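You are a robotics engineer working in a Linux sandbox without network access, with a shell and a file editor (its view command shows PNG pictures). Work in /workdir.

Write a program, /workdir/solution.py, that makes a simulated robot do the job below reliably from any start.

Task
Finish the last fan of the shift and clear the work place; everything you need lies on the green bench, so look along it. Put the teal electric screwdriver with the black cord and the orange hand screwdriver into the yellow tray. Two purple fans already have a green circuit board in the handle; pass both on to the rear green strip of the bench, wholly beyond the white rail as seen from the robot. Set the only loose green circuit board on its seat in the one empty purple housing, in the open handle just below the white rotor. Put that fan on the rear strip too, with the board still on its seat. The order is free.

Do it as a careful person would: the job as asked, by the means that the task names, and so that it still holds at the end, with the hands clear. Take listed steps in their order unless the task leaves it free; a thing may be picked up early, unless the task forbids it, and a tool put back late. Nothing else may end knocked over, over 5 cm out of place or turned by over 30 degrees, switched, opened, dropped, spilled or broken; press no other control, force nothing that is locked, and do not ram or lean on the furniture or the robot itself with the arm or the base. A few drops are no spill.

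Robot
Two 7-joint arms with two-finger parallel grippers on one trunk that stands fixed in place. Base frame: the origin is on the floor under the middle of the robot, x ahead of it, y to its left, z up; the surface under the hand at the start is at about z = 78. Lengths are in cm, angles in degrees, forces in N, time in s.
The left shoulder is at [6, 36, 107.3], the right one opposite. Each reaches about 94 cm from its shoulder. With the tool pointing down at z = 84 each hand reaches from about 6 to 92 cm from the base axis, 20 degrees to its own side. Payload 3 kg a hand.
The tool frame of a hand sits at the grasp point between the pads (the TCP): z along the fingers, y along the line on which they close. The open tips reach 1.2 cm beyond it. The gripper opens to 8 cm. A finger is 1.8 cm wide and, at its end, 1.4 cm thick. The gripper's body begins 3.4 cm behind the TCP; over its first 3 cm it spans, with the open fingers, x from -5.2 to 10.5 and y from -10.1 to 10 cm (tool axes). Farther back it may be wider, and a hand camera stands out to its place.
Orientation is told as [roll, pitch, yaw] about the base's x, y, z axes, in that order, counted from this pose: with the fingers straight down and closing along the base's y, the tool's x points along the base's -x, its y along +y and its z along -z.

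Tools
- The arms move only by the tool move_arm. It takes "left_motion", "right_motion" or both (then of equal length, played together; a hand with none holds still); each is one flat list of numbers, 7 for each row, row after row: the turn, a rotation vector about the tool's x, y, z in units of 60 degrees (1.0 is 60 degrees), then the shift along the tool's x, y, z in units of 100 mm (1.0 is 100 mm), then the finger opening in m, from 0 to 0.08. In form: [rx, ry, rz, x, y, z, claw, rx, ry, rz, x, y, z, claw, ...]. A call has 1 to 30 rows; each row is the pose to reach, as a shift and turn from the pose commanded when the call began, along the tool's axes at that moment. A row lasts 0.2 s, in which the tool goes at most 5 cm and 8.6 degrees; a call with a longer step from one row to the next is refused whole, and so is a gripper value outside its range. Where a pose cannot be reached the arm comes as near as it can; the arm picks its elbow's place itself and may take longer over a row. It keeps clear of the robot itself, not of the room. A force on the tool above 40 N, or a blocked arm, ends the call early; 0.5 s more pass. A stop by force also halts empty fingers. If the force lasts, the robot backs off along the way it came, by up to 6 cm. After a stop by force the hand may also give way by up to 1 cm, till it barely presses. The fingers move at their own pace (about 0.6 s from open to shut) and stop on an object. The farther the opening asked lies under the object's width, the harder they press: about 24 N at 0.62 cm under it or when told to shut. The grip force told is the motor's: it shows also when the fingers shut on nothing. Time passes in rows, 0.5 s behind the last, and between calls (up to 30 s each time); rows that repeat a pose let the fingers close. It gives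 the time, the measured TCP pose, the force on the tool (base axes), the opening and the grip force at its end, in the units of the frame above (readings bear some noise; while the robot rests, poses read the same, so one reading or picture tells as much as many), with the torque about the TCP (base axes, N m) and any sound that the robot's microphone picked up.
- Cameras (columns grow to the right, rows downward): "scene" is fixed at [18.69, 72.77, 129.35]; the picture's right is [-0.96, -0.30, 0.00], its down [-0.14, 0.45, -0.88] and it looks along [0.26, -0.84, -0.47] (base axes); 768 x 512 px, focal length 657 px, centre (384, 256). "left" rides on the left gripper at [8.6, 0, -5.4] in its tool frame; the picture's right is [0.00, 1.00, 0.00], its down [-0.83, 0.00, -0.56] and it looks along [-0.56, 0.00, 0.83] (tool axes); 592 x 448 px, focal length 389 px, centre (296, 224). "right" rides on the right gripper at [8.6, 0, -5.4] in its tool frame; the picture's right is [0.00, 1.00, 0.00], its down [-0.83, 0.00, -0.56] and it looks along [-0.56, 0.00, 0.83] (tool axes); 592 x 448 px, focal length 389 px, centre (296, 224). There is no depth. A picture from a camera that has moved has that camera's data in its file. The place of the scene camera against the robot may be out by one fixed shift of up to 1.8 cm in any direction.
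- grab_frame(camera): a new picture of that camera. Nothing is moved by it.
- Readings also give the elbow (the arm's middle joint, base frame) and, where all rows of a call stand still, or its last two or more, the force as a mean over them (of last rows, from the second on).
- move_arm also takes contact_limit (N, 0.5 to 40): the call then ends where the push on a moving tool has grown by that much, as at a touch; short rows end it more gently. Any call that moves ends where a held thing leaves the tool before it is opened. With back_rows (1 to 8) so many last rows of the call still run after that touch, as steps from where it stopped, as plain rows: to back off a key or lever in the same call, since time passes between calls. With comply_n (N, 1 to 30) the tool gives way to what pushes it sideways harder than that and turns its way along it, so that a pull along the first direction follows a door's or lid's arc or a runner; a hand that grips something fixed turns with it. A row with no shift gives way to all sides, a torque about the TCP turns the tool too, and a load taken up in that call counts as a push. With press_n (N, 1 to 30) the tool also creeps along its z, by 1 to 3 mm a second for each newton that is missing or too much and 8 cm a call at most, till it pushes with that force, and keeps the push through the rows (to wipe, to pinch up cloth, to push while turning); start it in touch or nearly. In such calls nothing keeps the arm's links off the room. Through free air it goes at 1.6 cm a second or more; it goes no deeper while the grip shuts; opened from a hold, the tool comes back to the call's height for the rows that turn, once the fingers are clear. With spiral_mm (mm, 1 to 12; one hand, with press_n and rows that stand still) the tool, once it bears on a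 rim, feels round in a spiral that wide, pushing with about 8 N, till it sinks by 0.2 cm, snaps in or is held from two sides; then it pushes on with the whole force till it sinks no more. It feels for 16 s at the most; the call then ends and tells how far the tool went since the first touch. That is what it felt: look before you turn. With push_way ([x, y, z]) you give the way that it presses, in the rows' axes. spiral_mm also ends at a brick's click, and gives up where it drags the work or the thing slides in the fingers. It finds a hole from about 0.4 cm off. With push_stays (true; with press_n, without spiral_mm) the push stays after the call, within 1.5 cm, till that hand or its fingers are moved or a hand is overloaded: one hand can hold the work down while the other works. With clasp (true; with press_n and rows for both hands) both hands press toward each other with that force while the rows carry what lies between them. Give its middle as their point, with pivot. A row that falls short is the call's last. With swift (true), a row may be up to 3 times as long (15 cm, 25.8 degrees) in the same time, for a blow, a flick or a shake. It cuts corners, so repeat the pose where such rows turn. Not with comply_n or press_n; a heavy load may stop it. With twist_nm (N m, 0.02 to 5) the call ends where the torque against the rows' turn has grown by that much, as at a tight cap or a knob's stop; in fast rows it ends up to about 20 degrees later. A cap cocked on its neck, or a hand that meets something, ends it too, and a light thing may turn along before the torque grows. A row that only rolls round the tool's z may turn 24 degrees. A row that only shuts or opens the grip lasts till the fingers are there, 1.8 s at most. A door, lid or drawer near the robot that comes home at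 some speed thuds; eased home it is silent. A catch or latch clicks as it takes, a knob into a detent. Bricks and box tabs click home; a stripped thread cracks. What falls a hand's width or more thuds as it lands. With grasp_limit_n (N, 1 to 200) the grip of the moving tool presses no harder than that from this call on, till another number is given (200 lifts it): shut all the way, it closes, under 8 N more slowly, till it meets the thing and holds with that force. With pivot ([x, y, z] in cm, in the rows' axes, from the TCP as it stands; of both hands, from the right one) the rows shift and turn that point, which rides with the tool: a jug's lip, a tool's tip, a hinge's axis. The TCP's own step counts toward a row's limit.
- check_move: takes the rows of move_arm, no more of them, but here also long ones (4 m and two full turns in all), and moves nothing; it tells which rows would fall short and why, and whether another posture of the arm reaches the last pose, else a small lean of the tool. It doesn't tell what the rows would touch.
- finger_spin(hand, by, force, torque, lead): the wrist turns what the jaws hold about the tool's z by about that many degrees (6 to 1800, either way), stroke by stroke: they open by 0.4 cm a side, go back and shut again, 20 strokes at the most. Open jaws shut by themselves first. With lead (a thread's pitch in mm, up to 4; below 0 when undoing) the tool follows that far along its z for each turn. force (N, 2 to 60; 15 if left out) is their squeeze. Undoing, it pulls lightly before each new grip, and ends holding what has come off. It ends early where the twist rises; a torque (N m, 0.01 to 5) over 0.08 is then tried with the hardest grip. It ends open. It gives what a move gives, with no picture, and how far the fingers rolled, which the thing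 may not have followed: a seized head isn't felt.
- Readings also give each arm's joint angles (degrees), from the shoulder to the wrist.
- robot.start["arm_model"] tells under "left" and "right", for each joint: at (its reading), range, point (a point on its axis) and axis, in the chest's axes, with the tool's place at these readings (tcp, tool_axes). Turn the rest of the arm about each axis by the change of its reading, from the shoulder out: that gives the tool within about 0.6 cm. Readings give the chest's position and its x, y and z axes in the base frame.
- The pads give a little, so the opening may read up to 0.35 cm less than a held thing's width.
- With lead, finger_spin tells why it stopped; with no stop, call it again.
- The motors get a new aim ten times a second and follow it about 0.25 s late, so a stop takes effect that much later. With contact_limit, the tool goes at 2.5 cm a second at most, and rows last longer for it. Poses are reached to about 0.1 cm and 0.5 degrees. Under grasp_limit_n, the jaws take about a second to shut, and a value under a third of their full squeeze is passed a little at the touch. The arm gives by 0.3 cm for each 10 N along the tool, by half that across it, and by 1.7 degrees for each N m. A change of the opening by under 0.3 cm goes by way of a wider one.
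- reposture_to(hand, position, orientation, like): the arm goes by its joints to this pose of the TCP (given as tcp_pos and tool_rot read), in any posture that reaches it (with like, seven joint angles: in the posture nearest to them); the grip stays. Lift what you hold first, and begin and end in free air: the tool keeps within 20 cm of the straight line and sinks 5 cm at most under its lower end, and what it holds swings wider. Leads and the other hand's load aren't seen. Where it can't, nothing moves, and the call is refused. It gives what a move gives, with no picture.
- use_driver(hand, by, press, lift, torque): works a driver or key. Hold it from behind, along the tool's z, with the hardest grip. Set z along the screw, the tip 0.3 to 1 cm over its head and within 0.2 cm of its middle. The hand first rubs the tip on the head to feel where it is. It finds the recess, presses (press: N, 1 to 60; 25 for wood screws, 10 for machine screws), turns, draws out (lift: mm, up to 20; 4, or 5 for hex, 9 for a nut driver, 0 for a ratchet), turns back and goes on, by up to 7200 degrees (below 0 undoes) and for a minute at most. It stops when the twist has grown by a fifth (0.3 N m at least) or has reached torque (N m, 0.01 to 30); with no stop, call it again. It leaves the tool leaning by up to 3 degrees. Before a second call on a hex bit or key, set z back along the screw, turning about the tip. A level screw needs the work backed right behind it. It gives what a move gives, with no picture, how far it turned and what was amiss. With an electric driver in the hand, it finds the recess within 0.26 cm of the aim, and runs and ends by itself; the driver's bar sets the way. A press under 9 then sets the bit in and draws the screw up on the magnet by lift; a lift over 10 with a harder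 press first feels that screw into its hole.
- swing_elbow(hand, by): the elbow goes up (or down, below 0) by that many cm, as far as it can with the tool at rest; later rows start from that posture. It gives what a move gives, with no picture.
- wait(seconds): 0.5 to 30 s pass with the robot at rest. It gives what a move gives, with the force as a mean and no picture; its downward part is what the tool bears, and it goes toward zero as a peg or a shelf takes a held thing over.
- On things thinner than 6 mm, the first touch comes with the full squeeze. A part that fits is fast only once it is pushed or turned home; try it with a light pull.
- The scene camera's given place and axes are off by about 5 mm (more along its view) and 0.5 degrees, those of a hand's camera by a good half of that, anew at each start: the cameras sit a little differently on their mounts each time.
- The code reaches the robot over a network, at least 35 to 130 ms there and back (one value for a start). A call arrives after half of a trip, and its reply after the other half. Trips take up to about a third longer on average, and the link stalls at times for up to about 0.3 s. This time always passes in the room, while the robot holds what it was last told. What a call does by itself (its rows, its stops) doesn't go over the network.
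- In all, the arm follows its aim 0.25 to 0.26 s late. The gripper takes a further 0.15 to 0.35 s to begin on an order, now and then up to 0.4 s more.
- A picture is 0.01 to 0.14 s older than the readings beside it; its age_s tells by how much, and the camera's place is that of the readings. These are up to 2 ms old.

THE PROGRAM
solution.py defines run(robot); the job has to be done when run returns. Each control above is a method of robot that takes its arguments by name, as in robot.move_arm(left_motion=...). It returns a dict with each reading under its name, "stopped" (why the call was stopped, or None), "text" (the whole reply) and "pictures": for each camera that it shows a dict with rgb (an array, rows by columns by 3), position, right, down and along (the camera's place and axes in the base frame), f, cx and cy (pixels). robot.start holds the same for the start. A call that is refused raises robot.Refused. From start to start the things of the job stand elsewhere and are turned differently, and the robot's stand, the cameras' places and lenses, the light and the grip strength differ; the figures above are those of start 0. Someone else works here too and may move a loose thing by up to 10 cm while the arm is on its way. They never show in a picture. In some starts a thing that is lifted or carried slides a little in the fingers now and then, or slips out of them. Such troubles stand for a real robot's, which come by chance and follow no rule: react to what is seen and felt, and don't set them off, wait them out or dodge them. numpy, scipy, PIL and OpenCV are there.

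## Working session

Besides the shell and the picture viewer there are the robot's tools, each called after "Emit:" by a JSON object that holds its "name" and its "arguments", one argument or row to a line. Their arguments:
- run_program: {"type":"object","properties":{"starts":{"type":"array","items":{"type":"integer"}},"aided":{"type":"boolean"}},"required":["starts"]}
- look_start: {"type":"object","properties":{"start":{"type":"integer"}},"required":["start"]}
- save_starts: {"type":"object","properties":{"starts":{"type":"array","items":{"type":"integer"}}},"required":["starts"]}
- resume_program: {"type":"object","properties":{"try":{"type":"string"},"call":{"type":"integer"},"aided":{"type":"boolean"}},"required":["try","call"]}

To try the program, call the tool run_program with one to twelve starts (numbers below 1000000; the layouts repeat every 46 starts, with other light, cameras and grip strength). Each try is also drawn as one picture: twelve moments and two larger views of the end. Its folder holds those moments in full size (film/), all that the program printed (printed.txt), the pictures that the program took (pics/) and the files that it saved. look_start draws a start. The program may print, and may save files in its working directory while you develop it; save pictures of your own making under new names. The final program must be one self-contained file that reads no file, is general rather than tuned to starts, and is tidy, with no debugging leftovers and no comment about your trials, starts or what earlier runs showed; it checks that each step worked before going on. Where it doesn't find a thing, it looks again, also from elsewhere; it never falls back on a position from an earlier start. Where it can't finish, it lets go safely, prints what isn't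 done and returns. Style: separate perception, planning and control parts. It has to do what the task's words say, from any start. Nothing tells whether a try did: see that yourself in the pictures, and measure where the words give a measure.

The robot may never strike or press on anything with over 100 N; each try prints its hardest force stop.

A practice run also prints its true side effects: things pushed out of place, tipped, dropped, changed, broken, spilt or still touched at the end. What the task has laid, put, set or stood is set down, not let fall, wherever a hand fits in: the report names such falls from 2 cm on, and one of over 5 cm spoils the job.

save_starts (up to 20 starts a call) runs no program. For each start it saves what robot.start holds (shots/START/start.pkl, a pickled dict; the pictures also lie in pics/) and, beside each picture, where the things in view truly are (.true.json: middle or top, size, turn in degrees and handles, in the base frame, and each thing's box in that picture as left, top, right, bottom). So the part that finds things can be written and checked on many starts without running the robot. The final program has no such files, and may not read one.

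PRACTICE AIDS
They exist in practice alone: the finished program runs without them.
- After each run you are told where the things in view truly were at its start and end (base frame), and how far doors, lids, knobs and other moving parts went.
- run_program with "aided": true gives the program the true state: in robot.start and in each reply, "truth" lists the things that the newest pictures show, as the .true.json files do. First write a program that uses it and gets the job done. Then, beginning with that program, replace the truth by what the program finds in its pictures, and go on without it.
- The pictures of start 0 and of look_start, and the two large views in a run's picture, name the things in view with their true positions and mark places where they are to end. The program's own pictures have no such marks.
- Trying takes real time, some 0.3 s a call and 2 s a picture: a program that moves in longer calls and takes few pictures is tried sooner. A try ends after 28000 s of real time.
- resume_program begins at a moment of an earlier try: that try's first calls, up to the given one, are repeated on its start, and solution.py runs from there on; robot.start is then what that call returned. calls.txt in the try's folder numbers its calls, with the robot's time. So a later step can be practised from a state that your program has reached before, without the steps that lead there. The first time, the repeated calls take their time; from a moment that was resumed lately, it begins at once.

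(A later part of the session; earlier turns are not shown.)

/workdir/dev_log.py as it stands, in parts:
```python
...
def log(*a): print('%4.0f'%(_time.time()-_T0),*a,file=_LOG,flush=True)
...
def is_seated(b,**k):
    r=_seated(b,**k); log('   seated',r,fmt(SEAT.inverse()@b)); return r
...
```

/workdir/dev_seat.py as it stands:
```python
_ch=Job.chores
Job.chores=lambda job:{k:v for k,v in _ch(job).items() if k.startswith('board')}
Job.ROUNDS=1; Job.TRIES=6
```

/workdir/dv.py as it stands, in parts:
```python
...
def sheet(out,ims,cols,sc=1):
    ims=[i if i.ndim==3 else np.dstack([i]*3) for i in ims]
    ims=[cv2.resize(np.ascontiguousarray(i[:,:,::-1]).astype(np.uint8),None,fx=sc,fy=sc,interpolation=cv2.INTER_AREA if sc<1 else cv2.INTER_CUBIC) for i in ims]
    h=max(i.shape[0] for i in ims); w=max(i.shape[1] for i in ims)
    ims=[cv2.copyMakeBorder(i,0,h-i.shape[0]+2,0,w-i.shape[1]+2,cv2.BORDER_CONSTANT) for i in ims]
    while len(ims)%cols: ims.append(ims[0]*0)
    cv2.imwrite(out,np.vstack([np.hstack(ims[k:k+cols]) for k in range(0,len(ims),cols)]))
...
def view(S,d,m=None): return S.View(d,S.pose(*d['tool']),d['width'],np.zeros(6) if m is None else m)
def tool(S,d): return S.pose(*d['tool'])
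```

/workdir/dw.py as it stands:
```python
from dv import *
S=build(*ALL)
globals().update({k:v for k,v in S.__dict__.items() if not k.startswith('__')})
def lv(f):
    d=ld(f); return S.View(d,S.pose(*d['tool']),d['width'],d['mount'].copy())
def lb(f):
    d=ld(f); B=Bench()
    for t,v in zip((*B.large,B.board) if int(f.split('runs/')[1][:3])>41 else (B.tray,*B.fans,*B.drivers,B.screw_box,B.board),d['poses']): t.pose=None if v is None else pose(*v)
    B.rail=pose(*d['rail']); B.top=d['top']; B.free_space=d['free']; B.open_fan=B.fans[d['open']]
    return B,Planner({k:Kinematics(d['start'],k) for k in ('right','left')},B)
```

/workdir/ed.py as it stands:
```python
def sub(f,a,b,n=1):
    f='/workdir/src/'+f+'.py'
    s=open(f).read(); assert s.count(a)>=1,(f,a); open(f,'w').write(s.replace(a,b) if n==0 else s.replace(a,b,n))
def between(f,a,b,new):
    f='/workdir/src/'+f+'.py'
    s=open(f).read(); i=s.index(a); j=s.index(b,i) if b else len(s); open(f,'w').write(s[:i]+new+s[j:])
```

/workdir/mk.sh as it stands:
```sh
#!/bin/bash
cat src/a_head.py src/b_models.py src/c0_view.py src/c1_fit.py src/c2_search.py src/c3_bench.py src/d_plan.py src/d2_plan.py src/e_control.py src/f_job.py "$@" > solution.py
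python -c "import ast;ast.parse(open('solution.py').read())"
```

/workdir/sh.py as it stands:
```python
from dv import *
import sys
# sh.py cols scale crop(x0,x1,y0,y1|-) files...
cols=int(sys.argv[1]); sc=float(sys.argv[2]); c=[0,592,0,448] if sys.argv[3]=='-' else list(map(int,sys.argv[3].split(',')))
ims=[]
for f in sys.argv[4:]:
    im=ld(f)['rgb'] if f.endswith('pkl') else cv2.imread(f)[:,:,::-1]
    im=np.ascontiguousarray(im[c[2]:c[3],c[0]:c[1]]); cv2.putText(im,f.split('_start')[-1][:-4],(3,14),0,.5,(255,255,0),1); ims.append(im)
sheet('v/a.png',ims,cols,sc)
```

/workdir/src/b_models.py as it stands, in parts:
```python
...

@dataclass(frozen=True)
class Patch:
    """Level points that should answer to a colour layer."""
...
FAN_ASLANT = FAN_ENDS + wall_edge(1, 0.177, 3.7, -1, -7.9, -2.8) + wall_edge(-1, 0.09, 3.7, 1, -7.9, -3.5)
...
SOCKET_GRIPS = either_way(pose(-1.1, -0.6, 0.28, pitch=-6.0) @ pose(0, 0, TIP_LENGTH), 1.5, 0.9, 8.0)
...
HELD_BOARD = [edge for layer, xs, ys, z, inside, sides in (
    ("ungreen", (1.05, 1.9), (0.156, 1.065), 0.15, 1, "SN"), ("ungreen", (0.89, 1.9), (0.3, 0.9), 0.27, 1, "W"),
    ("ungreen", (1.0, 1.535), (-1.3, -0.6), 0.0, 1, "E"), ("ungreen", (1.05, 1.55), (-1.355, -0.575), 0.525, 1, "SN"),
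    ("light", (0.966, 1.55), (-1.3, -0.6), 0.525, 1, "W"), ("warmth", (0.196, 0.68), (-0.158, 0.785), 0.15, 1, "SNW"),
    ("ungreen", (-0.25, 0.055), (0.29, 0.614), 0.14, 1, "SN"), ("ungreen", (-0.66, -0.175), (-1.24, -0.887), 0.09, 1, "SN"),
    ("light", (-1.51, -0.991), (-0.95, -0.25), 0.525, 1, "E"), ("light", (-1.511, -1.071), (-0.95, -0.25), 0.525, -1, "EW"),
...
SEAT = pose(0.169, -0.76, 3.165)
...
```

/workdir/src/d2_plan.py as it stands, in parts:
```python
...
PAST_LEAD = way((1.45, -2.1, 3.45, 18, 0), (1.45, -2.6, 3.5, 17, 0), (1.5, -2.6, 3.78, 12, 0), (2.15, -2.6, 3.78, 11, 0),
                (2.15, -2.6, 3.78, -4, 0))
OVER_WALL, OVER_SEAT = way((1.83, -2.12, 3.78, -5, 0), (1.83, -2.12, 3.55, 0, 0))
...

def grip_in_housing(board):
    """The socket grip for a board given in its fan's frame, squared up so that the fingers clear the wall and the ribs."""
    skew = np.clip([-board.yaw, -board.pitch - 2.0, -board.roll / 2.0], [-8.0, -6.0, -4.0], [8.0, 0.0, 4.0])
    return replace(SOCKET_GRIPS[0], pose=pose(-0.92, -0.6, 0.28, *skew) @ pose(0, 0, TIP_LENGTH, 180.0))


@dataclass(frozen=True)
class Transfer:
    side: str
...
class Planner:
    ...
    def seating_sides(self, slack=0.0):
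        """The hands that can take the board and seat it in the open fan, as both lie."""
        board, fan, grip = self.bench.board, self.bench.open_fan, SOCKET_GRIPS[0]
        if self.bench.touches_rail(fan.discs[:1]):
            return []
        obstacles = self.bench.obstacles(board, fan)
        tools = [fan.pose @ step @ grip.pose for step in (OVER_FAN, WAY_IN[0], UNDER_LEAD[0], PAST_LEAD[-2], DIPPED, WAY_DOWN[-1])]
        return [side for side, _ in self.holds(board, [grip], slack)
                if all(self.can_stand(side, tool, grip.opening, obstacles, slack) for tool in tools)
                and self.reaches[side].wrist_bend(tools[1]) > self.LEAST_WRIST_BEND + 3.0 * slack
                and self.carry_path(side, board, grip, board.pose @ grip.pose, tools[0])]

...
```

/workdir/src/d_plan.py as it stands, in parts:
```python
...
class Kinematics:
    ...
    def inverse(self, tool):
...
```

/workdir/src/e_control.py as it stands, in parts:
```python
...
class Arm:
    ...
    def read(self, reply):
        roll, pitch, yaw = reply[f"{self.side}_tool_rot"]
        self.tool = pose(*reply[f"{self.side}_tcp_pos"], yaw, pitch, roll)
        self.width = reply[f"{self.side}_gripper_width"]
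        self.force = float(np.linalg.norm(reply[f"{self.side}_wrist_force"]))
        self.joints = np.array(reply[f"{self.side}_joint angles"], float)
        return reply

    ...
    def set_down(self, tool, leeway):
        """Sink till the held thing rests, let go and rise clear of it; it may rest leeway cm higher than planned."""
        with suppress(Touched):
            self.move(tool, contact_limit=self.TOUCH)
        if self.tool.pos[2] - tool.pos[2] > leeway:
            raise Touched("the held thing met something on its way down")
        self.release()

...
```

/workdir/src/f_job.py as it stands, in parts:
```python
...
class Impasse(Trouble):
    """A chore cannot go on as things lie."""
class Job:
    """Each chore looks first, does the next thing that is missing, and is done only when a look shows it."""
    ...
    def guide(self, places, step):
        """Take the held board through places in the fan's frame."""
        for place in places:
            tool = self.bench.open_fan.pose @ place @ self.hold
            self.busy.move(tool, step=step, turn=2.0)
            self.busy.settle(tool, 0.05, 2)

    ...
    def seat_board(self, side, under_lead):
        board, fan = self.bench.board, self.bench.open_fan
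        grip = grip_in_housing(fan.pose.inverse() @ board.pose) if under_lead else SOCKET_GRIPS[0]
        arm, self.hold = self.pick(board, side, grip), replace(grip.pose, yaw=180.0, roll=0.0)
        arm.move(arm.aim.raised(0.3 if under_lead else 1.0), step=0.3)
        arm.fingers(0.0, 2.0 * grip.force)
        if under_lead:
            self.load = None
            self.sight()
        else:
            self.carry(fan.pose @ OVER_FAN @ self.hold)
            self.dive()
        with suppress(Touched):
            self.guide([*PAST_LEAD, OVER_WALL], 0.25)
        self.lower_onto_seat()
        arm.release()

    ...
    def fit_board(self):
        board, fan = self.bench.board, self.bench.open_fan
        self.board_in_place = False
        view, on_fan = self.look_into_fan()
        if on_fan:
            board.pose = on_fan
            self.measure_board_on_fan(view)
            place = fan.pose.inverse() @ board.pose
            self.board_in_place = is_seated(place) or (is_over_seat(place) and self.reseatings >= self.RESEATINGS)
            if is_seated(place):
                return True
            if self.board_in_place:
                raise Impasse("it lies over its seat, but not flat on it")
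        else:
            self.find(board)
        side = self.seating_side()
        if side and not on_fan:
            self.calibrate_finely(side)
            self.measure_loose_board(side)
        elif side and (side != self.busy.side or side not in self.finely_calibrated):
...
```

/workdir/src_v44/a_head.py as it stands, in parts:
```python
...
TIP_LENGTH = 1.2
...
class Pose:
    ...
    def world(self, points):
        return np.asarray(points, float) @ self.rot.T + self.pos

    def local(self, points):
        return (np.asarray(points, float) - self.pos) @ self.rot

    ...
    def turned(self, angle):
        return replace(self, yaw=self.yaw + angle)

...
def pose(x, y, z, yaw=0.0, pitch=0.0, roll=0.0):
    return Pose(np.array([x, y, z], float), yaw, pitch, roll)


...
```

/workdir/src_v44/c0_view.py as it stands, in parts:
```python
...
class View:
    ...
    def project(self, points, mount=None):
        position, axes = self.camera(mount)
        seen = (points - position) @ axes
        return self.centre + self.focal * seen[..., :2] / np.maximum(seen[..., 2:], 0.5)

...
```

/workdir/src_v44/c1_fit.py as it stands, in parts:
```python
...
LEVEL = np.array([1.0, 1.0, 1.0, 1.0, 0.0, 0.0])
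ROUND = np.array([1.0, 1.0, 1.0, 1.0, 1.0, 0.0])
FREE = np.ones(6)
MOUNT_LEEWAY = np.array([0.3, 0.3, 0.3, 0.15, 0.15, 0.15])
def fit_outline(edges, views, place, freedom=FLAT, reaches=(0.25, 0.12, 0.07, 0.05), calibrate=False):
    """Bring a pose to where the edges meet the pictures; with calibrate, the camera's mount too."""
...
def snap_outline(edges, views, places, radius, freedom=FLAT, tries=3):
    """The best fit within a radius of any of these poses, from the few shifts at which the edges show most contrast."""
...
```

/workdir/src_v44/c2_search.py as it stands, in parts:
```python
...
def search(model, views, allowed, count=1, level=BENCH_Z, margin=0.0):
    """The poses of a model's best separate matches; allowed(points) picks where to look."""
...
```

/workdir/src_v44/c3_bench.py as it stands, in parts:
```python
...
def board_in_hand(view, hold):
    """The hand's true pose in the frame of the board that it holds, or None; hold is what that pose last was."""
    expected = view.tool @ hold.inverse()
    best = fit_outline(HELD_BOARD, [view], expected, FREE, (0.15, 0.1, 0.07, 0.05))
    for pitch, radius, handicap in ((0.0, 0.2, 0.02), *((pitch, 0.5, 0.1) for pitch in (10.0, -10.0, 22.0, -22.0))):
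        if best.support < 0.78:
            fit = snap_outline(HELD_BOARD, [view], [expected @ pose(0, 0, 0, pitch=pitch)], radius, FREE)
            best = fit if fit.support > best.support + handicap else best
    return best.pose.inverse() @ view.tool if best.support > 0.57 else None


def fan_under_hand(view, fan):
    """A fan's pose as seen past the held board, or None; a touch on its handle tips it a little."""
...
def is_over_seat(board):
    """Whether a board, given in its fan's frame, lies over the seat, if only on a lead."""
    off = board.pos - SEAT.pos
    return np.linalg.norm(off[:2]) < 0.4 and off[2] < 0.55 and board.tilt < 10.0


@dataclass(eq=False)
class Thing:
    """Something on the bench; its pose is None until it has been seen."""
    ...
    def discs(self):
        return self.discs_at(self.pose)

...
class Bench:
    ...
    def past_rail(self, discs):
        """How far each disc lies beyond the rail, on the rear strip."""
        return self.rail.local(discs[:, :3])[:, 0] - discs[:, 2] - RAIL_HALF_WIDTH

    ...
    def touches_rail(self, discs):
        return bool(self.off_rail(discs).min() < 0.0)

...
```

Emit:
{"name": "resume_program", "arguments": {
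  "try": "043_start72",
  "call": 223
}}

```text
start 72: the program ran to its end; ended at 550 s after 79 calls; force stops 0; side effects: none; picture: runs/046_start72/film.png
truly, at the start (base frame, cm): electric screwdriver middle [29.7, -26.0, 79.9], turned 7.0 degrees; yellow tray middle [50.8, -39.7, 80.0], turned -91.0 degrees; hand screwdriver middle [29.1, 26.8, 79.5], turned -97.0 degrees; right finished fan housing middle [63.0, 18.7, 81.3], turned -93.0 degrees; rear bench strip top [84.0, 1.0, 78.0], turned -90.0 degrees; left finished fan housing middle [63.0, 28.0, 81.3], turned -96.0 degrees; circuit board middle [53.7, -4.4, 78.4], turned -71.0 degrees; current fan board seat top [43.0, 8.7, 80.8], turned 45.0 degrees; current fan housing middle [42.3, 9.0, 80.5], turned 45.0 degrees; motor lead middle [61.5, 28.7, 82.4]; display lead middle [62.0, 26.2, 82.6]; fitted circuit board middle [62.3, 27.7, 82.1], turned -96.0 degrees; narrow motor plug middle [58.4, 28.6, 81.6], turned 4.0 degrees; left finished fan rotor middle [67.8, 27.5, 82.8], turned to -0.0 degrees (shut 0.0, open 360.0); wide display plug middle [60.3, 25.6, 81.5], turned -96.0 degrees; motor lead middle [62.2, 20.5, 82.6]
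truly, at the end (base frame, cm): electric screwdriver middle [29.7, -26.0, 79.9], turned 7.0 degrees; yellow tray middle [50.8, -39.7, 80.0], turned -91.0 degrees; hand screwdriver middle [29.1, 26.8, 79.5], turned -97.0 degrees; right finished fan housing middle [80.9, 16.1, 80.5], turned -90.0 degrees; rear bench strip top [84.0, 1.0, 78.0], turned -90.0 degrees; left finished fan housing middle [81.2, 28.1, 80.5], turned -89.0 degrees; circuit board middle [43.5, 9.2, 81.5], turned 52.0 degrees; current fan board seat top [43.3, 8.9, 80.8], turned 50.0 degrees; current fan housing middle [42.6, 9.1, 80.5], turned 50.0 degrees; screwdriver plug middle [57.6, -71.0, 86.5], turned -90.0 degrees; screwdriver cord middle [38.7, -63.8, 78.5]
truly, parts that move: left finished fan rotor turns from 0 (shut) to 360 (open) degrees: -0 at the start, -0.1 to -0 on the way, -0.1 at the end; current fan rotor turns from 0 (shut) to 360 (open) degrees: 0 at the start, 0 to 1.5 on the way, 1.3 at the end; right finished fan rotor turns from 0 (shut) to 360 (open) degrees: -0 at the start, -0 to 0.1 on the way, 0.1 at the end; screwdriver bit turns from 0 (shut) to 360 (open) degrees: -0 at the start, -0 to -0 on the way, -0 at the end; torque ring turns from 0 (shut) to 180 (open) degrees: 45 at the start, 45 to 45 on the way, 45 at the end; voltage knob turns from 0 (shut) to 240 (open) degrees: 0 at the start, 0 to 0 on the way, 0 at the end; tester switch turns from 0 (shut) to 24 (open) degrees: -0 at the start, -0 to -0 on the way, -0 at the end; direction switch slides from 0 (shut) to 14 (open) mm: 0 at the start, 0 to 0 on the way, 0 at the end
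All done.
```

```bash
cd /workdir && grep -E 'emptiness|board_on_fan|seated' runs/045_start67/log.txt runs/046_start72/log.txt | cut -c1-150; cat >> dev_seat.py <<'E'

_sv=Job.survey
def _survey(job):
    _sv(job); b=job.bench
    front=[f for f in b.fans if b.past_rail(f.discs).min()<1]
    if len(front)==1: b.open_fan=front[0]
    return True
Job.survey=_survey
E
./mk.sh dev_log.py dev_seat.py; python -c "import solution"
```

```text
runs/045_start67/log.txt: 363    emptiness v7 (39.36 14.94 78.00|156.6 0.0 0.0) => -0.51
runs/045_start67/log.txt: 371    emptiness v8 (86.47 25.99 78.00|-90.5 0.0 0.0) => -0.18
runs/045_start67/log.txt: 373    emptiness v9 (86.25 37.85 78.00|-90.9 0.0 0.0) => -0.20
runs/045_start67/log.txt: 430    board_on_fan v27 fan(86.46 25.99 78.00|-90.4 0.0 0.0) => (85.69 25.83 81.43|-90.7 2.1 1.6)
runs/045_start67/log.txt: 435    seated True (0.00 0.00 0.03|0.1 -0.3 -0.7)
runs/045_start67/log.txt: 435    seated True (0.00 0.00 0.03|0.1 -0.3 -0.7)
runs/046_start72/log.txt: 457    emptiness v7 (81.06 16.08 78.00|-90.4 0.0 0.0) => -0.14
runs/046_start72/log.txt: 465    emptiness v8 (81.29 28.07 78.00|-89.3 0.0 0.0) => -0.21
runs/046_start72/log.txt: 472    emptiness v9 (42.46 9.16 78.00|49.8 0.0 0.0) => -0.47
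runs/046_start72/log.txt: 546    board_on_fan v28 fan(81.06 16.07 78.00|-90.4 0.0 0.0) => (80.29 15.92 81.37|-90.6 3.4 1.5)
runs/046_start72/log.txt: 555    seated True (-0.01 -0.00 0.04|0.0 1.0 1.1)
runs/046_start72/log.txt: 555    seated True (-0.01 -0.00 0.04|0.0 1.0 1.1)
```

Emit:
{"name": "resume_program", "arguments": {
  "try": "044_start67",
  "call": 169
}}

```text
start 67: the program ran to its end; ended at 720 s after 199 calls; force stops 0; side effects: board tipped; picture: runs/047_start67/film.png
truly, at the start (base frame, cm): electric screwdriver middle [34.7, -16.0, 79.9], turned 7.0 degrees; yellow tray middle [56.2, -33.4, 80.0], turned -161.0 degrees; hand screwdriver middle [47.4, 33.0, 79.5], turned -32.0 degrees; right finished fan housing middle [68.0, 28.7, 81.3], turned -93.0 degrees; rear bench strip top [89.0, 11.0, 78.0], turned -90.0 degrees; left finished fan housing middle [68.0, 38.0, 81.3], turned -96.0 degrees; circuit board middle [57.1, 19.0, 78.4], turned 159.0 degrees; current fan board seat top [43.4, 14.2, 80.8], turned 161.0 degrees; current fan housing middle [43.5, 13.5, 80.5], turned 161.0 degrees; wide display plug middle [44.3, 18.1, 80.8], turned -114.0 degrees; narrow motor plug middle [46.0, 17.5, 80.8], turned -85.0 degrees; screw tray middle [48.2, -4.9, 79.5], turned -100.0 degrees; narrow motor plug middle [63.4, 38.6, 81.6], turned 4.0 degrees; wide display plug middle [63.3, 28.7, 81.6], turned 57.0 degrees; display lead middle [43.1, 15.3, 81.6]; motor lead middle [45.3, 14.4, 81.6]
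truly, at the end (base frame, cm): electric screwdriver middle [34.7, -16.0, 79.9], turned 7.0 degrees; yellow tray middle [56.2, -33.4, 80.0], turned -161.0 degrees; hand screwdriver middle [47.4, 33.0, 79.5], turned -32.0 degrees; right finished fan housing middle [86.3, 25.9, 80.5], turned -90.0 degrees; rear bench strip top [89.0, 11.0, 78.0], turned -90.0 degrees; left finished fan housing middle [86.1, 37.8, 80.5], turned -91.0 degrees; circuit board middle [41.9, 19.1, 82.1], turned 166.0 degrees; current fan board seat top [42.5, 19.8, 80.8], turned 167.0 degrees; current fan housing middle [42.6, 19.1, 80.5], turned 167.0 degrees; screwdriver plug middle [62.6, -61.0, 86.5], turned -90.0 degrees; screwdriver cord middle [43.7, -53.8, 78.6]; motor tester middle [45.5, 80.5, 81.0], turned -90.0 degrees
truly, parts that move: current fan rotor turns from 0 (shut) to 360 (open) degrees: -3.3 at the start, -3.3 to 25.5 on the way, 24.4 at the end; screwdriver bit turns from 0 (shut) to 360 (open) degrees: -0 at the start, -0 to -0 on the way, -0 at the end; voltage knob turns from 0 (shut) to 240 (open) degrees: 0 at the start, 0 to 0 on the way, 0 at the end; tester switch turns from 0 (shut) to 24 (open) degrees: -0 at the start, -0 to -0 on the way, -0 at the end; direction switch slides from 0 (shut) to 14 (open) mm: 0 at the start, 0 to 0 on the way, 0 at the end; start lever turns from 0 (shut) to 8 (open) degrees: -0 at the start, -0 to -0 on the way, -0 at the end; torque ring turns from 0 (shut) to 180 (open) degrees: 45 at the start, 45 to 45 on the way, 45 at the end; right finished fan rotor turns from 0 (shut) to 360 (open) degrees: 0.3 at the start, 0.3 to 0.3 on the way, 0.3 at the end
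board onto its seat: the held thing left the fingers
board onto its seat: the circuit board is no longer where it was
board onto its seat: the circuit board is no longer where it was
board onto its seat: the circuit board is no longer where it was
Not done: board onto its seat
```

Emit:
{"name": "resume_program", "arguments": {
  "try": "043_start72",
  "call": 223
}}

```text
start 72: the program ran to its end; ended at 681 s after 151 calls; force stops 0; side effects: none; picture: runs/048_start72/film.png
truly, at the start (base frame, cm): electric screwdriver middle [29.7, -26.0, 79.9], turned 7.0 degrees; yellow tray middle [50.8, -39.7, 80.0], turned -91.0 degrees; hand screwdriver middle [29.1, 26.8, 79.5], turned -97.0 degrees; right finished fan housing middle [63.0, 18.7, 81.3], turned -93.0 degrees; rear bench strip top [84.0, 1.0, 78.0], turned -90.0 degrees; left finished fan housing middle [63.0, 28.0, 81.3], turned -96.0 degrees; circuit board middle [53.7, -4.4, 78.4], turned -71.0 degrees; current fan board seat top [43.0, 8.7, 80.8], turned 45.0 degrees; current fan housing middle [42.3, 9.0, 80.5], turned 45.0 degrees; motor lead middle [61.5, 28.7, 82.4]; display lead middle [62.0, 26.2, 82.6]; fitted circuit board middle [62.3, 27.7, 82.1], turned -96.0 degrees; narrow motor plug middle [58.4, 28.6, 81.6], turned 4.0 degrees; left finished fan rotor middle [67.8, 27.5, 82.8], turned to -0.0 degrees (shut 0.0, open 360.0); wide display plug middle [60.3, 25.6, 81.5], turned -96.0 degrees; motor lead middle [62.2, 20.5, 82.6]
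truly, at the end (base frame, cm): electric screwdriver middle [29.7, -26.0, 79.9], turned 7.0 degrees; yellow tray middle [50.8, -39.7, 80.0], turned -91.0 degrees; hand screwdriver middle [29.1, 26.8, 79.5], turned -97.0 degrees; right finished fan housing middle [80.9, 16.1, 80.5], turned -90.0 degrees; rear bench strip top [84.0, 1.0, 78.0], turned -90.0 degrees; left finished fan housing middle [81.2, 28.1, 80.5], turned -89.0 degrees; circuit board middle [43.4, 9.4, 81.5], turned 52.0 degrees; current fan board seat top [43.3, 9.2, 80.8], turned 52.0 degrees; current fan housing middle [42.6, 9.4, 80.5], turned 52.0 degrees; screwdriver plug middle [57.6, -71.0, 86.5], turned -90.0 degrees; screwdriver cord middle [38.7, -63.8, 78.5]
truly, parts that move: left finished fan rotor turns from 0 (shut) to 360 (open) degrees: -0 at the start, -0.1 to -0 on the way, -0.1 at the end; current fan rotor turns from 0 (shut) to 360 (open) degrees: 1.3 at the start, 0.8 to 1.3 on the way, 0.8 at the end; voltage knob turns from 0 (shut) to 240 (open) degrees: 0 at the start, 0 to 0 on the way, 0 at the end; tester switch turns from 0 (shut) to 24 (open) degrees: -0 at the start, -0 to -0 on the way, -0 at the end; direction switch slides from 0 (shut) to 14 (open) mm: 0 at the start, 0 to 0 on the way, 0 at the end; start lever turns from 0 (shut) to 8 (open) degrees: -0 at the start, -0 to -0 on the way, -0 at the end; screwdriver bit turns from 0 (shut) to 360 (open) degrees: -0 at the start, -0 to -0 on the way, -0 at the end; torque ring turns from 0 (shut) to 180 (open) degrees: 45 at the start, 45 to 45 on the way, 45 at the end
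board onto its seat: the hand bears on something
board onto its seat: stopped in row 2 (left hand): the force on the tool changed by as much as was asked; the commanded pose now lies on the row's line, as far along as the tool got
board onto its seat: the hand bears on something
board onto its seat: the hand bears on something
board onto its seat: the hand bears on something
Not done: board onto its seat
```

```bash
cd /workdir && for r in 047_start67 048_start72; do grep -A300 'board onto its seat' runs/$r/log.txt | grep -v -E 'confirm| ! |board_on_fan|fit_tilted|lead_cr' | cut -c1-165 | head -50; done
```

```text
 147 > pursue  board onto its seat 
 166    seated False (0.21 -0.12 0.34|-6.8 -9.5 -2.0)
 166    seated False (0.21 -0.12 0.34|-6.8 -9.5 -2.0)
 167 > bring  fan(39.45 14.99 77.92|156.4 0.0 0.0) right g(0.00 -4.60 3.00|-90.0 -0.0 0.0) -> (42.45 17.99 78.00|156.4 -0.0 0.0)
 172    still v36 0.52 (0.01 0.05 0.00|0.0 -0.0 0.0)
 183    carry n 4 z 83.2..83.2 mid [43.0, 21.0, 83.0] w 4.22
 196    release at (44.29 22.22 81.08|66.4 -0.1 -0.2) w 4.22 F 0.9
 218    seated False (0.20 -0.12 0.34|-6.9 -9.4 -1.9)
 218    seated False (0.20 -0.12 0.34|-6.9 -9.4 -1.9)
 234    mount_from_fan [v40 v41 v42 ..4] (42.50 17.99 77.92|156.2 0.0 0.0) => fit0.89(42.45 17.97 77.92|156.5 0.0 0.0)
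 251    seated False (0.20 -0.12 0.34|-6.8 -9.5 -1.8)
 251    seated False (0.20 -0.12 0.34|-6.8 -9.5 -1.8)
 251 > seat_board  right True
 253    still v47 0.87 (-0.01 0.02 0.00|-0.1 0.0 -0.0)
 281    sight v48 corner (1.66 -2.41 4.00|-7.5 -2.5 -15.7) hold (-0.84 -0.67 1.63|-174.6 7.4 -5.1) fan (0.01 0.50 -0.01|1.8 -0.0 0.0) F 0.2
 352    sight v51 corner (1.63 -1.02 3.76|-7.2 7.7 2.0) hold (-1.14 -0.54 0.98|177.1 15.2 -3.3) fan (0.16 -1.21 0.07|16.3 -0.0 0.0) F 2.4
 368    sight v52 corner (2.46 -0.88 3.84|7.3 11.9 -8.4) hold (-1.20 -0.47 0.94|176.7 17.9 0.2) fan (0.09 -0.01 -0.07|-8.3 -0.0 0.0) F 6.7
 368    seated False (0.53 1.09 0.91|7.3 11.9 -8.4)
 376    STOP right (43.83 19.70 82.96|-17.0 17.8 0.0) F 9 
 378    sight v53 corner (1.82 -1.09 3.25|-3.1 5.4 -0.2) hold (-1.36 -0.45 0.75|175.7 23.2 -0.6) fan (-0.09 -1.26 0.63|3.9 -0.0 0.0) F 8.9
 378    seated False (0.14 1.17 0.33|-3.1 5.4 -0.2)
 387    STOP right (43.99 20.16 82.88|-15.3 20.9 -0.9) F 2 stopped in row 10 (right hand): the held thing left the tool; the commanded pose is now the measured one
 387    TROUBLE Slipped the held thing left the fingers (43.99 20.16 82.88|-15.3 20.9 -0.9) [39, 46, 16, 87, 9, 57, 61]
 387    release at (43.99 20.16 82.88|-15.3 20.9 -0.9) w 0.0 F 1.6
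 411    seated False (0.28 0.73 1.13|4.9 16.0 -1.1)
 411    seated False (0.28 0.73 1.13|4.9 16.0 -1.1)
 411 > seat_board  right False
 413    still v57 0.30 (-0.02 0.04 -0.00|-3.5 0.1 1.0)
 413    TROUBLE Trouble the circuit board is no longer where it was (42.05 19.67 88.96|-8.5 -10.1 1.1) [54, 30, 5, 105, -18, 41, 80]
 413    release at (42.05 19.67 88.96|-8.5 -10.1 1.1) w 1.47 F 0.6
 434    seated False (0.30 0.76 1.05|4.1 17.0 -4.3)
 434    seated False (0.30 0.76 1.05|4.1 17.0 -4.3)
 434 > seat_board  right False
 436    still v61 0.27 (-0.10 0.05 -0.03|-5.2 0.5 1.6)
 436    TROUBLE Trouble the circuit board is no longer where it was (41.87 19.38 88.75|-9.0 -11.0 4.5) [54, 29, 4, 109, -18, 35, 80]
 436    release at (41.87 19.38 88.75|-9.0 -11.0 4.5) w 1.53 F 0.4
 454    seated False (0.30 0.76 1.06|4.3 16.9 -3.4)
 454    seated False (0.30 0.76 1.06|4.3 16.9 -3.4)
 454 > seat_board  right False
 457    still v65 0.27 (-0.04 0.05 -0.01|-5.2 0.4 1.6)
 457    TROUBLE Trouble the circuit board is no longer where it was (41.92 19.39 88.77|-8.6 -11.0 3.2) [54, 29, 4, 108, -18, 37, 80]
 457    release at (41.92 19.39 88.77|-8.6 -11.0 3.2) w 1.53 F 0.7
 462 end
 169 > pursue  board onto its seat 
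 184    seated False (0.31 0.05 0.24|2.3 -12.5 -0.2)
 184    seated False (0.31 0.05 0.24|2.3 -12.5 -0.2)
 205    mount_from_fan [v32 v33 v34 ..4] (42.53 9.16 78.04|49.9 0.0 0.0) => fit0.94(42.51 9.17 78.04|49.9 0.0 0.0)
 226    seated False (0.31 0.05 0.24|2.3 -12.7 -0.1)
 226    seated False (0.31 0.05 0.24|2.3 -12.7 -0.1)
 226 > seat_board  left True
 230    still v39 0.87 (0.01 -0.01 -0.00|-0.0 0.0 -0.0)
 248    STOP left (42.98 7.71 82.90|-130.2 12.8 -0.5) F 10 
 248    TROUBLE Touched the hand bears on something (42.98 7.71 82.90|-130.2 12.8 -0.5) [9, 17, 28, 141, -43, 31, -56]
 248    release at (42.98 7.71 82.90|-130.2 12.8 -0.5) w 1.55 F 10.3
 266    seated False (0.25 -0.01 0.23|0.1 -13.1 0.7)
 266    seated False (0.25 -0.01 0.23|0.1 -13.1 0.7)
 266 > seat_board  left True
 269    still v43 0.93 (-0.01 -0.00 0.00|0.1 0.0 0.0)
 273    STOP left (42.94 7.97 83.06|-127.5 13.1 -0.8) F 3 stopped in row 2 (left hand): the force on the tool changed by as much as was asked; the commanded pose now
 273    TROUBLE Touched stopped in row 2 (left hand): the force on the tool changed by as much as was asked; the commanded pose now lies on the row's line, as far a 
 273    release at (42.94 7.97 83.06|-127.5 13.1 -0.8) w 1.51 F 3.4
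 288    seated False (0.25 0.00 0.23|0.2 -12.6 0.2)
 288    seated False (0.25 0.00 0.23|0.2 -12.6 0.2)
 288 > seat_board  left True
 291    still v47 0.94 (-0.00 -0.00 0.00|-0.0 -0.0 -0.0)
 304    TROUBLE Touched the hand bears on something (43.06 7.95 82.80|-126.9 12.5 0.1) [6, 17, 31, 141, -44, 32, -52]
 304    release at (43.06 7.95 82.80|-126.9 12.5 0.1) w 1.5 F 5.5
 330    seated False (0.25 0.05 0.23|0.2 -12.5 0.2)
 330    seated False (0.25 0.05 0.23|0.2 -12.5 0.2)
 330 > seat_board  left True
 335    still v51 0.94 (0.00 -0.01 -0.00|-0.1 -0.0 -0.0)
 353    TROUBLE Touched the hand bears on something (43.05 8.01 82.85|-125.7 12.7 0.1) [2, 18, 34, 140, -45, 33, -50]
 353    release at (43.05 8.01 82.85|-125.7 12.7 0.1) w 1.45 F 6.8
 383    seated False (0.25 0.05 0.23|0.1 -12.8 0.5)
 383    seated False (0.25 0.05 0.23|0.1 -12.8 0.5)
 383 > seat_board  left True
 388    still v55 0.94 (-0.01 -0.02 0.00|-0.2 -0.0 -0.0)
 401    TROUBLE Touched the hand bears on something (43.05 7.92 82.78|-127.8 13.0 -0.1) [-1, 19, 37, 140, -48, 34, -50]
 401    release at (43.05 7.92 82.78|-127.8 13.0 -0.1) w 1.51 F 5.1
 415 end
```

```bash
cd /workdir && python sh.py 4 1.1 130,460,120,430 runs/047_start67/v{48,49,50,51,54}.pkl runs/048_start72/v{36,37,38}.pkl
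```

```text
(no output)
```

View /workdir/v/a.png

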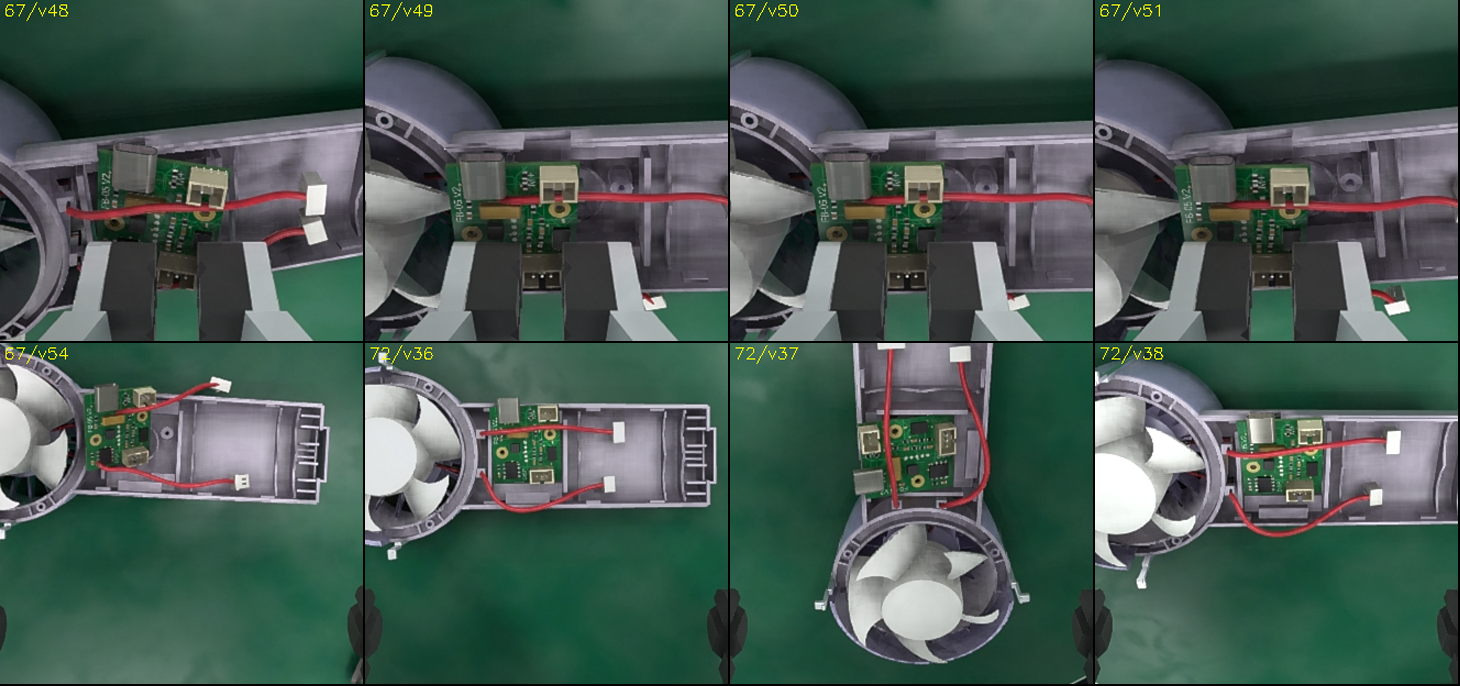

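```bash
cd /workdir && cat > t82.py <<'E'
from dw import *
import time
np.set_printoptions(suppress=True,precision=2,linewidth=200)
h=pose(-0.92,-.6,1.48,180,0,0); F=pose(42.45,17.97,77.95,156.5)
ims=[]
for n in (48,49,50,51):
    v=lv(f'runs/047_start67/v{n}.pkl')
    h2=board_in_hand(v,h); f=fan_under_hand(v,F)
    t=time.time()
    wide=snap_outline(FAN_ASLANT,[v],[F.turned(t) for t in np.arange(-30,30.1,2.5)],2.5,LEVEL); tip=fit_outline(FAN_ASLANT,[v],wide.pose,FREE)
    print(n,v.gap,v.tool.values,'hold',h2 and h2.values,'fan',f and f.values,'\n  wide',wide.support,wide.pose.values,tip.support,tip.pose.values,time.time()-t)
    h=h2 or h
    if f: F=pose(*f.pos[:2],max(f.pos[2],77.95),f.yaw)
    im=v.rgb.copy()
    for P,E,col in ((tip.pose,FAN_ASLANT,(255,255,0)),(v.tool@h.inverse(),HELD_BOARD,(255,0,255))):
        for e in E:
            for u in v.project(P.world(e.points)): cv2.circle(im,(int(u[0]+.5),int(u[1]+.5)),0,col,-1)
    ims.append(im[150:])
sheet('v/a.png',ims,2,1.25)
E
python t82.py
```

```text
48 0.9 [ 43.62  18.79  82.92 -23.3    9.4    2.1 ] hold [  -0.72   -0.53    1.77 -174.92    8.96   -0.7 ] fan [ 42.24  17.52  77.79 158.22  -1.38   8.64] 
  wide 0.3227848101265823 [ 43.12  17.72  78.01 150.62   0.     0.  ] 0.3227848101265823 [ 42.89  17.69  78.06 148.97  -2.21   2.74] 3.9513840675354004
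49 0.9 [ 43.45  18.49  83.25 -16.4   12.3   -4.7 ] hold [ -0.99  -0.59   1.43 178.8    8.87  -1.17] fan None 
  wide 0.5053763440860215 [ 42.59  18.07  77.95 170.43   0.     0.  ] 0.5376344086021505 [ 42.52  18.18  77.93 171.34  -1.19  -1.6 ] 3.56099271774292
50 0.9 [ 43.45  18.49  83.25 -16.4   12.3   -4.7 ] hold [ -1.    -0.58   1.41 178.56   8.85  -1.46] fan None 
  wide 0.4731182795698925 [ 42.59  18.08  77.97 170.47   0.     0.  ] 0.5161290322580645 [ 42.53  18.19  77.93 171.46  -1.16  -1.79] 2.9556660652160645
51 0.9 [ 43.34  18.48  83.24 -16.1    7.4   -4.9 ] hold [ -0.77  -0.55   1.63 179.73   4.18   1.18] fan [ 42.54  18.7   78.02 174.53   0.     0.  ] 
  wide 0.8390804597701149 [ 42.54  18.7   78.02 174.53   0.     0.  ] 0.8505747126436781 [ 42.59  18.65  77.98 174.47   0.41   0.06] 3.691824197769165
```

View /workdir/v/a.png

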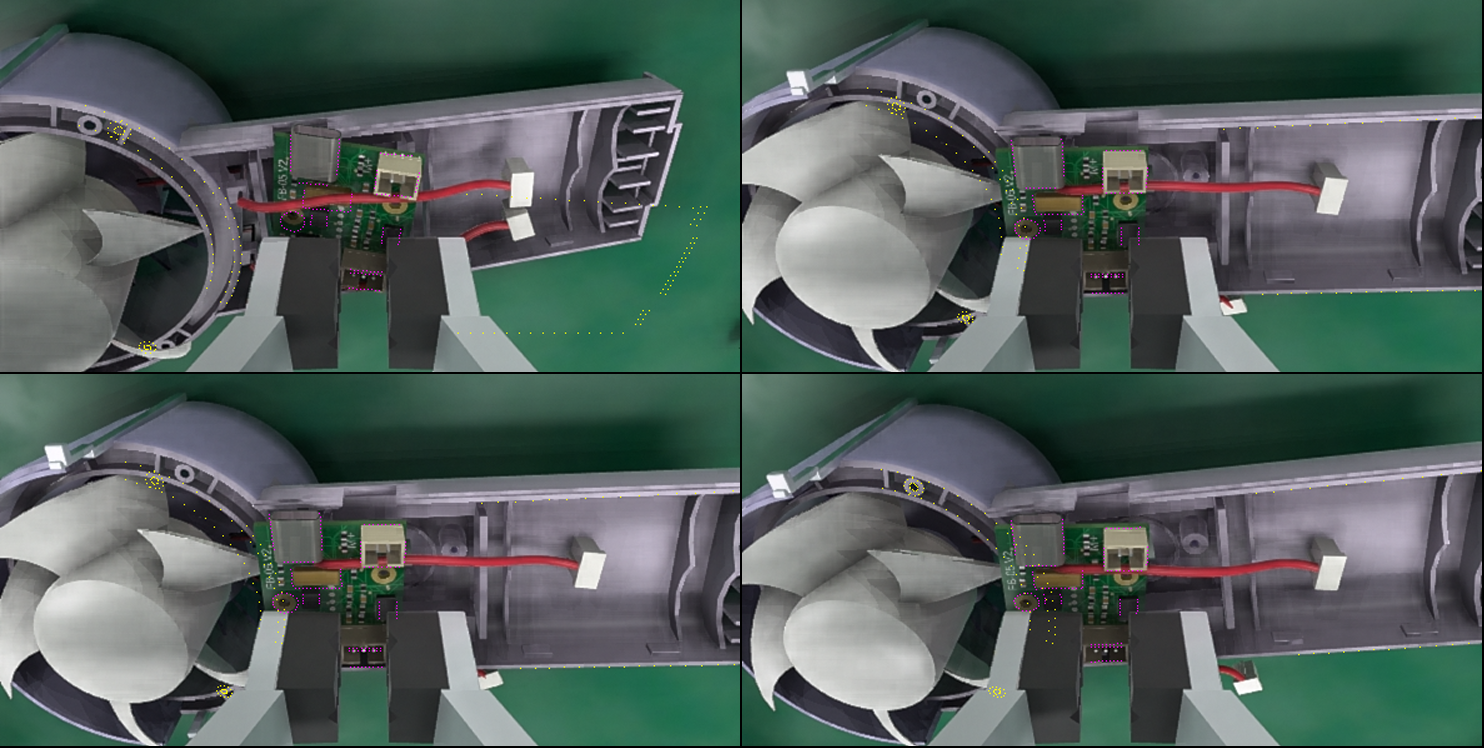

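```bash
cd /workdir && cat > t83.py <<'E'
import glob,re,numpy as np
np.set_printoptions(suppress=True,precision=2,linewidth=200)
R=[];N=[]
for f in sorted(glob.glob('runs/0[34]*_start*/log.txt')):
    if not 36<=int(f[5:8])<=44: continue
    for m in re.finditer(r'sight v(\d+).*? hold \((.*?)\|(.*?)\)',open(f).read()):
        v=list(map(float,(m[2]+' '+m[3]).split())); v[3]=v[3]%360-180; R.append(v); N.append(f[5:-8].replace('_start','/')+':'+m[1])
R=np.array(R); print(len(R)); print(np.percentile(R,[0,1,5,50,95,99,100],axis=0))
for n,r in zip(N,R):
    if not 1.22<r[2]<1.7: print(n,r)
E
python t83.py | head -60
```

```text
1036
[[ -1.71  -0.68   0.75  -2.7  -12.4   -5.2 ]
 [ -1.68  -0.64   1.25  -1.4   -5.43  -1.47]
 [ -1.35  -0.62   1.37  -1.    -0.9   -0.62]
 [ -1.21  -0.58   1.48  -0.1    5.7    0.8 ]
 [ -1.04  -0.52   1.61   0.8   10.33   3.8 ]
 [ -0.8   -0.49   1.68   1.16  23.8    5.37]
 [ -0.31  -0.37   1.79   1.5   24.8    8.2 ]]
036/62:40 [-1.5  -0.57  0.76 -2.4  16.4  -4.  ]
036/62:41 [-1.53 -0.57  0.75 -2.7  15.6  -5.2 ]
036/62:42 [-1.51 -0.59  0.75 -2.3  16.2  -5.1 ]
040/24:30 [-1.21 -0.58  1.75  1.1  10.6   0.7 ]
040/24:31 [-1.24 -0.62  1.73  0.7  11.7  -0.4 ]
040/24:32 [-1.2  -0.59  1.74  0.7   9.1   0.7 ]
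040/24:33 [-1.13 -0.59  1.79  0.3   8.6   0.5 ]
043/73:34 [-1.13 -0.62  1.7  -0.6   3.7   0.1 ]
044/191:45 [-1.29 -0.58  1.21  0.4   5.8  -0.2 ]
044/191:46 [-1.3  -0.61  1.19  0.    7.1  -1.5 ]
044/191:47 [-1.33 -0.61  1.13  0.    7.7  -1.9 ]
044/191:50 [-1.26 -0.61  1.22  0.1   6.4  -1.  ]
044/191:51 [-1.28 -0.63  1.17  0.3   7.3  -1.4 ]
044/191:52 [-1.45 -0.59  0.96 -1.1   7.3  -3.9 ]
```

```bash
cd /workdir && cat > e4.py <<'E'
from ed import *
between('d2_plan','def grip_in_housing','@dataclass(frozen=True)\nclass Transfer','''def grip_in_housing(board):
    """The socket grip for a board given in its fan's frame, squared up so that the fingers fit between the wall and the ribs."""
    skew = np.clip([-board.yaw, -board.pitch - 2.0, -board.roll / 2.0], [-8.0, -6.0, -4.0], [8.0, 9.0, 4.0])
    tips = pose(-1.1 + np.clip(0.35 - board.pos[0], 0.0, 0.18), -0.64, 0.28, *skew)
    return replace(SOCKET_GRIPS[0], pose=tips @ pose(0, 0, TIP_LENGTH, 180.0), opening=1.35)


''')
sub('d2_plan','if self.bench.touches_rail(fan.discs[:1]):','if self.bench.touches_rail(fan.discs[:1]) or fan.pose.tilt > 4.0:')
sub('c1_fit','FREE = np.ones(6)','NODDING = np.array([1.0, 1.0, 0.0, 1.0, 1.0, 0.0])\nFREE = np.ones(6)')
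sub('c3_bench','''    return best.pose.inverse() @ view.tool if''','''    if best.pose.local(view.tool.pos)[2] < TIP_LENGTH + 0.08:  # the fingertips cannot be inside the plate
        best = fit_outline(HELD_BOARD, [view], expected, NODDING)
    return best.pose.inverse() @ view.tool if''')
sub('f_job','''        grip = grip_in_housing(fan.pose.inverse() @ board.pose) if under_lead else SOCKET_GRIPS[0]
''','''        place = fan.pose.inverse() @ board.pose
        grip = grip_in_housing(place) if under_lead else SOCKET_GRIPS[0]
''')
sub('f_job','''        with suppress(Touched):
            self.guide([*PAST_LEAD, OVER_WALL], 0.25)
''','''        if not (under_lead and is_socket_end_down(place)):
            with suppress(Touched):
                self.guide([*PAST_LEAD, OVER_WALL], 0.25)
''')
sub('c3_bench','''@dataclass(eq=False)
class Thing''','''def is_socket_end_down(board):
    """Whether the narrow socket's end of a board, given in its fan's frame, lies too low to have a lead under it."""
    return board.world([(-1.5, -1.3, 0.0), (-1.5, 1.3, 0.0)])[:, 2].max() < SEAT.pos[2] + 0.16


@dataclass(eq=False)
class Thing''')
sub('f_job','''            self.board_in_place = is_seated(place) or (is_over_seat(place) and self.reseatings >= self.RESEATINGS)
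            if is_seated(place):
                return True
''','''            seated = is_seated(place)
            self.board_in_place = seated or (is_over_seat(place) and self.reseatings >= self.RESEATINGS)
            if seated:
                return True
''')
E
python e4.py; cat >> dev_seat.py <<'E'
_fd=Job.find
def _find(job,th,side=None):
    if th is job.bench.board and len(job.done)==1:
        th.pose=None; raise Impasse('skip')
    return _fd(job,th,side)
Job.find=_find
E
./mk.sh dev_log.py dev_seat.py; python -c "import solution"; cat > t84.py <<'E'
from dw import *
import re
np.set_printoptions(suppress=True,precision=2,linewidth=200)
for d,ns in (('044_start191',range(43,54)),('036_start62',range(38,44))):
    L=open(f'runs/{d}/log.txt').read(); h=None
    for n in ns:
        m=re.search(r'sight v%d .*? hold \((.*?)\|(.*?)\)'%n,L)
        if not m: continue
        old=pose(*map(float,(m[1]+' '+m[2]).split())); new=board_in_hand(lv(f'runs/{d}/v{n}.pkl'),h or old); h=new or h
        print(n,old.values,new and new.values)
E
python t84.py
```

```text
43 [  -1.2    -0.57    1.35 -179.1     4.9     1.4 ] [  -1.2    -0.57    1.35 -179.12    5.09    1.4 ]
45 [  -1.29   -0.58    1.21 -179.6     5.8    -0.2 ] [  -1.21   -0.59    1.3  -178.95    7.29    1.44]
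46 [ -1.3   -0.61   1.19 180.     7.1   -1.5 ] [  -1.22   -0.58    1.28 -179.06    8.37    1.46]
47 [  -1.33   -0.61    1.13 -180.      7.7    -1.9 ] [  -1.23   -0.59    1.26 -178.79    9.22    1.48]
50 [  -1.26   -0.61    1.22 -179.9     6.4    -1.  ] None
51 [  -1.28   -0.63    1.17 -179.7     7.3    -1.4 ] None
52 [ -1.45  -0.59   0.96 178.9    7.3   -3.9 ] [  -1.15   -0.58    1.37 -179.33    3.73    1.41]
53 [  -1.1    -0.57    1.41 -179.6     1.7     1.6 ] [  -1.1    -0.57    1.41 -179.62    1.77    1.63]
38 [  -1.12   -0.6     1.57 -179.8     5.1     0.7 ] [  -1.12   -0.6     1.57 -179.73    5.11    0.76]
39 [  -1.13   -0.48    1.24 -179.7    17.8     5.5 ] [  -1.23   -0.63    1.46 -179.86    4.25   -0.62]
40 [ -1.5   -0.57   0.76 177.6   16.4   -4.  ] [ -1.14  -0.58   1.54 179.53   5.14   0.41]
41 [ -1.53  -0.57   0.75 177.3   15.6   -5.2 ] [ -1.14  -0.58   1.56 179.95   5.27   0.72]
42 [ -1.51  -0.59   0.75 177.7   16.2   -5.1 ] [ -1.11  -0.58   1.58 179.95   5.34   0.9 ]
```

Emit:
{"name": "resume_program", "arguments": {
  "try": "044_start67",
  "call": 169
}}

```text
start 67: the program ran to its end; ended at 870 s after 349 calls; force stops 0; side effects: none; picture: runs/049_start67/film.png
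truly, at the start (base frame, cm): electric screwdriver middle [34.7, -16.0, 79.9], turned 7.0 degrees; yellow tray middle [56.2, -33.4, 80.0], turned -161.0 degrees; hand screwdriver middle [47.4, 33.0, 79.5], turned -32.0 degrees; right finished fan housing middle [68.0, 28.7, 81.3], turned -93.0 degrees; rear bench strip top [89.0, 11.0, 78.0], turned -90.0 degrees; left finished fan housing middle [68.0, 38.0, 81.3], turned -96.0 degrees; circuit board middle [57.1, 19.0, 78.4], turned 159.0 degrees; current fan board seat top [43.4, 14.2, 80.8], turned 161.0 degrees; current fan housing middle [43.5, 13.5, 80.5], turned 161.0 degrees; wide display plug middle [44.3, 18.1, 80.8], turned -114.0 degrees; narrow motor plug middle [46.0, 17.5, 80.8], turned -85.0 degrees; screw tray middle [48.2, -4.9, 79.5], turned -100.0 degrees; narrow motor plug middle [63.4, 38.6, 81.6], turned 4.0 degrees; wide display plug middle [63.3, 28.7, 81.6], turned 57.0 degrees; display lead middle [43.1, 15.3, 81.6]; motor lead middle [45.3, 14.4, 81.6]
truly, at the end (base frame, cm): electric screwdriver middle [34.7, -16.0, 79.9], turned 7.0 degrees; yellow tray middle [56.2, -33.4, 80.0], turned -161.0 degrees; hand screwdriver middle [47.4, 33.0, 79.5], turned -32.0 degrees; right finished fan housing middle [86.3, 25.9, 80.5], turned -90.0 degrees; rear bench strip top [89.0, 11.0, 78.0], turned -90.0 degrees; left finished fan housing middle [86.1, 37.8, 80.5], turned -91.0 degrees; circuit board middle [41.0, 19.7, 81.2], turned 171.0 degrees; current fan board seat top [41.0, 19.7, 80.8], turned 170.0 degrees; current fan housing middle [41.2, 19.0, 80.5], turned 170.0 degrees; screwdriver plug middle [62.6, -61.0, 86.5], turned -90.0 degrees; screwdriver cord middle [43.7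, -53.8, 78.6]; motor tester middle [45.5, 80.5, 81.0], turned -90.0 degrees
truly, parts that move: current fan rotor turns from 0 (shut) to 360 (open) degrees: -3.3 at the start, -8.6 to -2.1 on the way, -7.1 at the end; screwdriver bit turns from 0 (shut) to 360 (open) degrees: -0 at the start, -0 to -0 on the way, -0 at the end; voltage knob turns from 0 (shut) to 240 (open) degrees: 0 at the start, 0 to 0 on the way, 0 at the end; tester switch turns from 0 (shut) to 24 (open) degrees: -0 at the start, -0 to -0 on the way, -0 at the end; direction switch slides from 0 (shut) to 14 (open) mm: 0 at the start, 0 to 0 on the way, 0 at the end; start lever turns from 0 (shut) to 8 (open) degrees: -0 at the start, -0 to -0 on the way, -0 at the end; torque ring turns from 0 (shut) to 180 (open) degrees: 45 at the start, 45 to 45 on the way, 45 at the end; right finished fan rotor turns from 0 (shut) to 360 (open) degrees: 0.3 at the start, 0.3 to 0.3 on the way, 0.3 at the end
board onto its seat: the hand bears on something
board onto its seat: the held thing left the fingers
All done.
```

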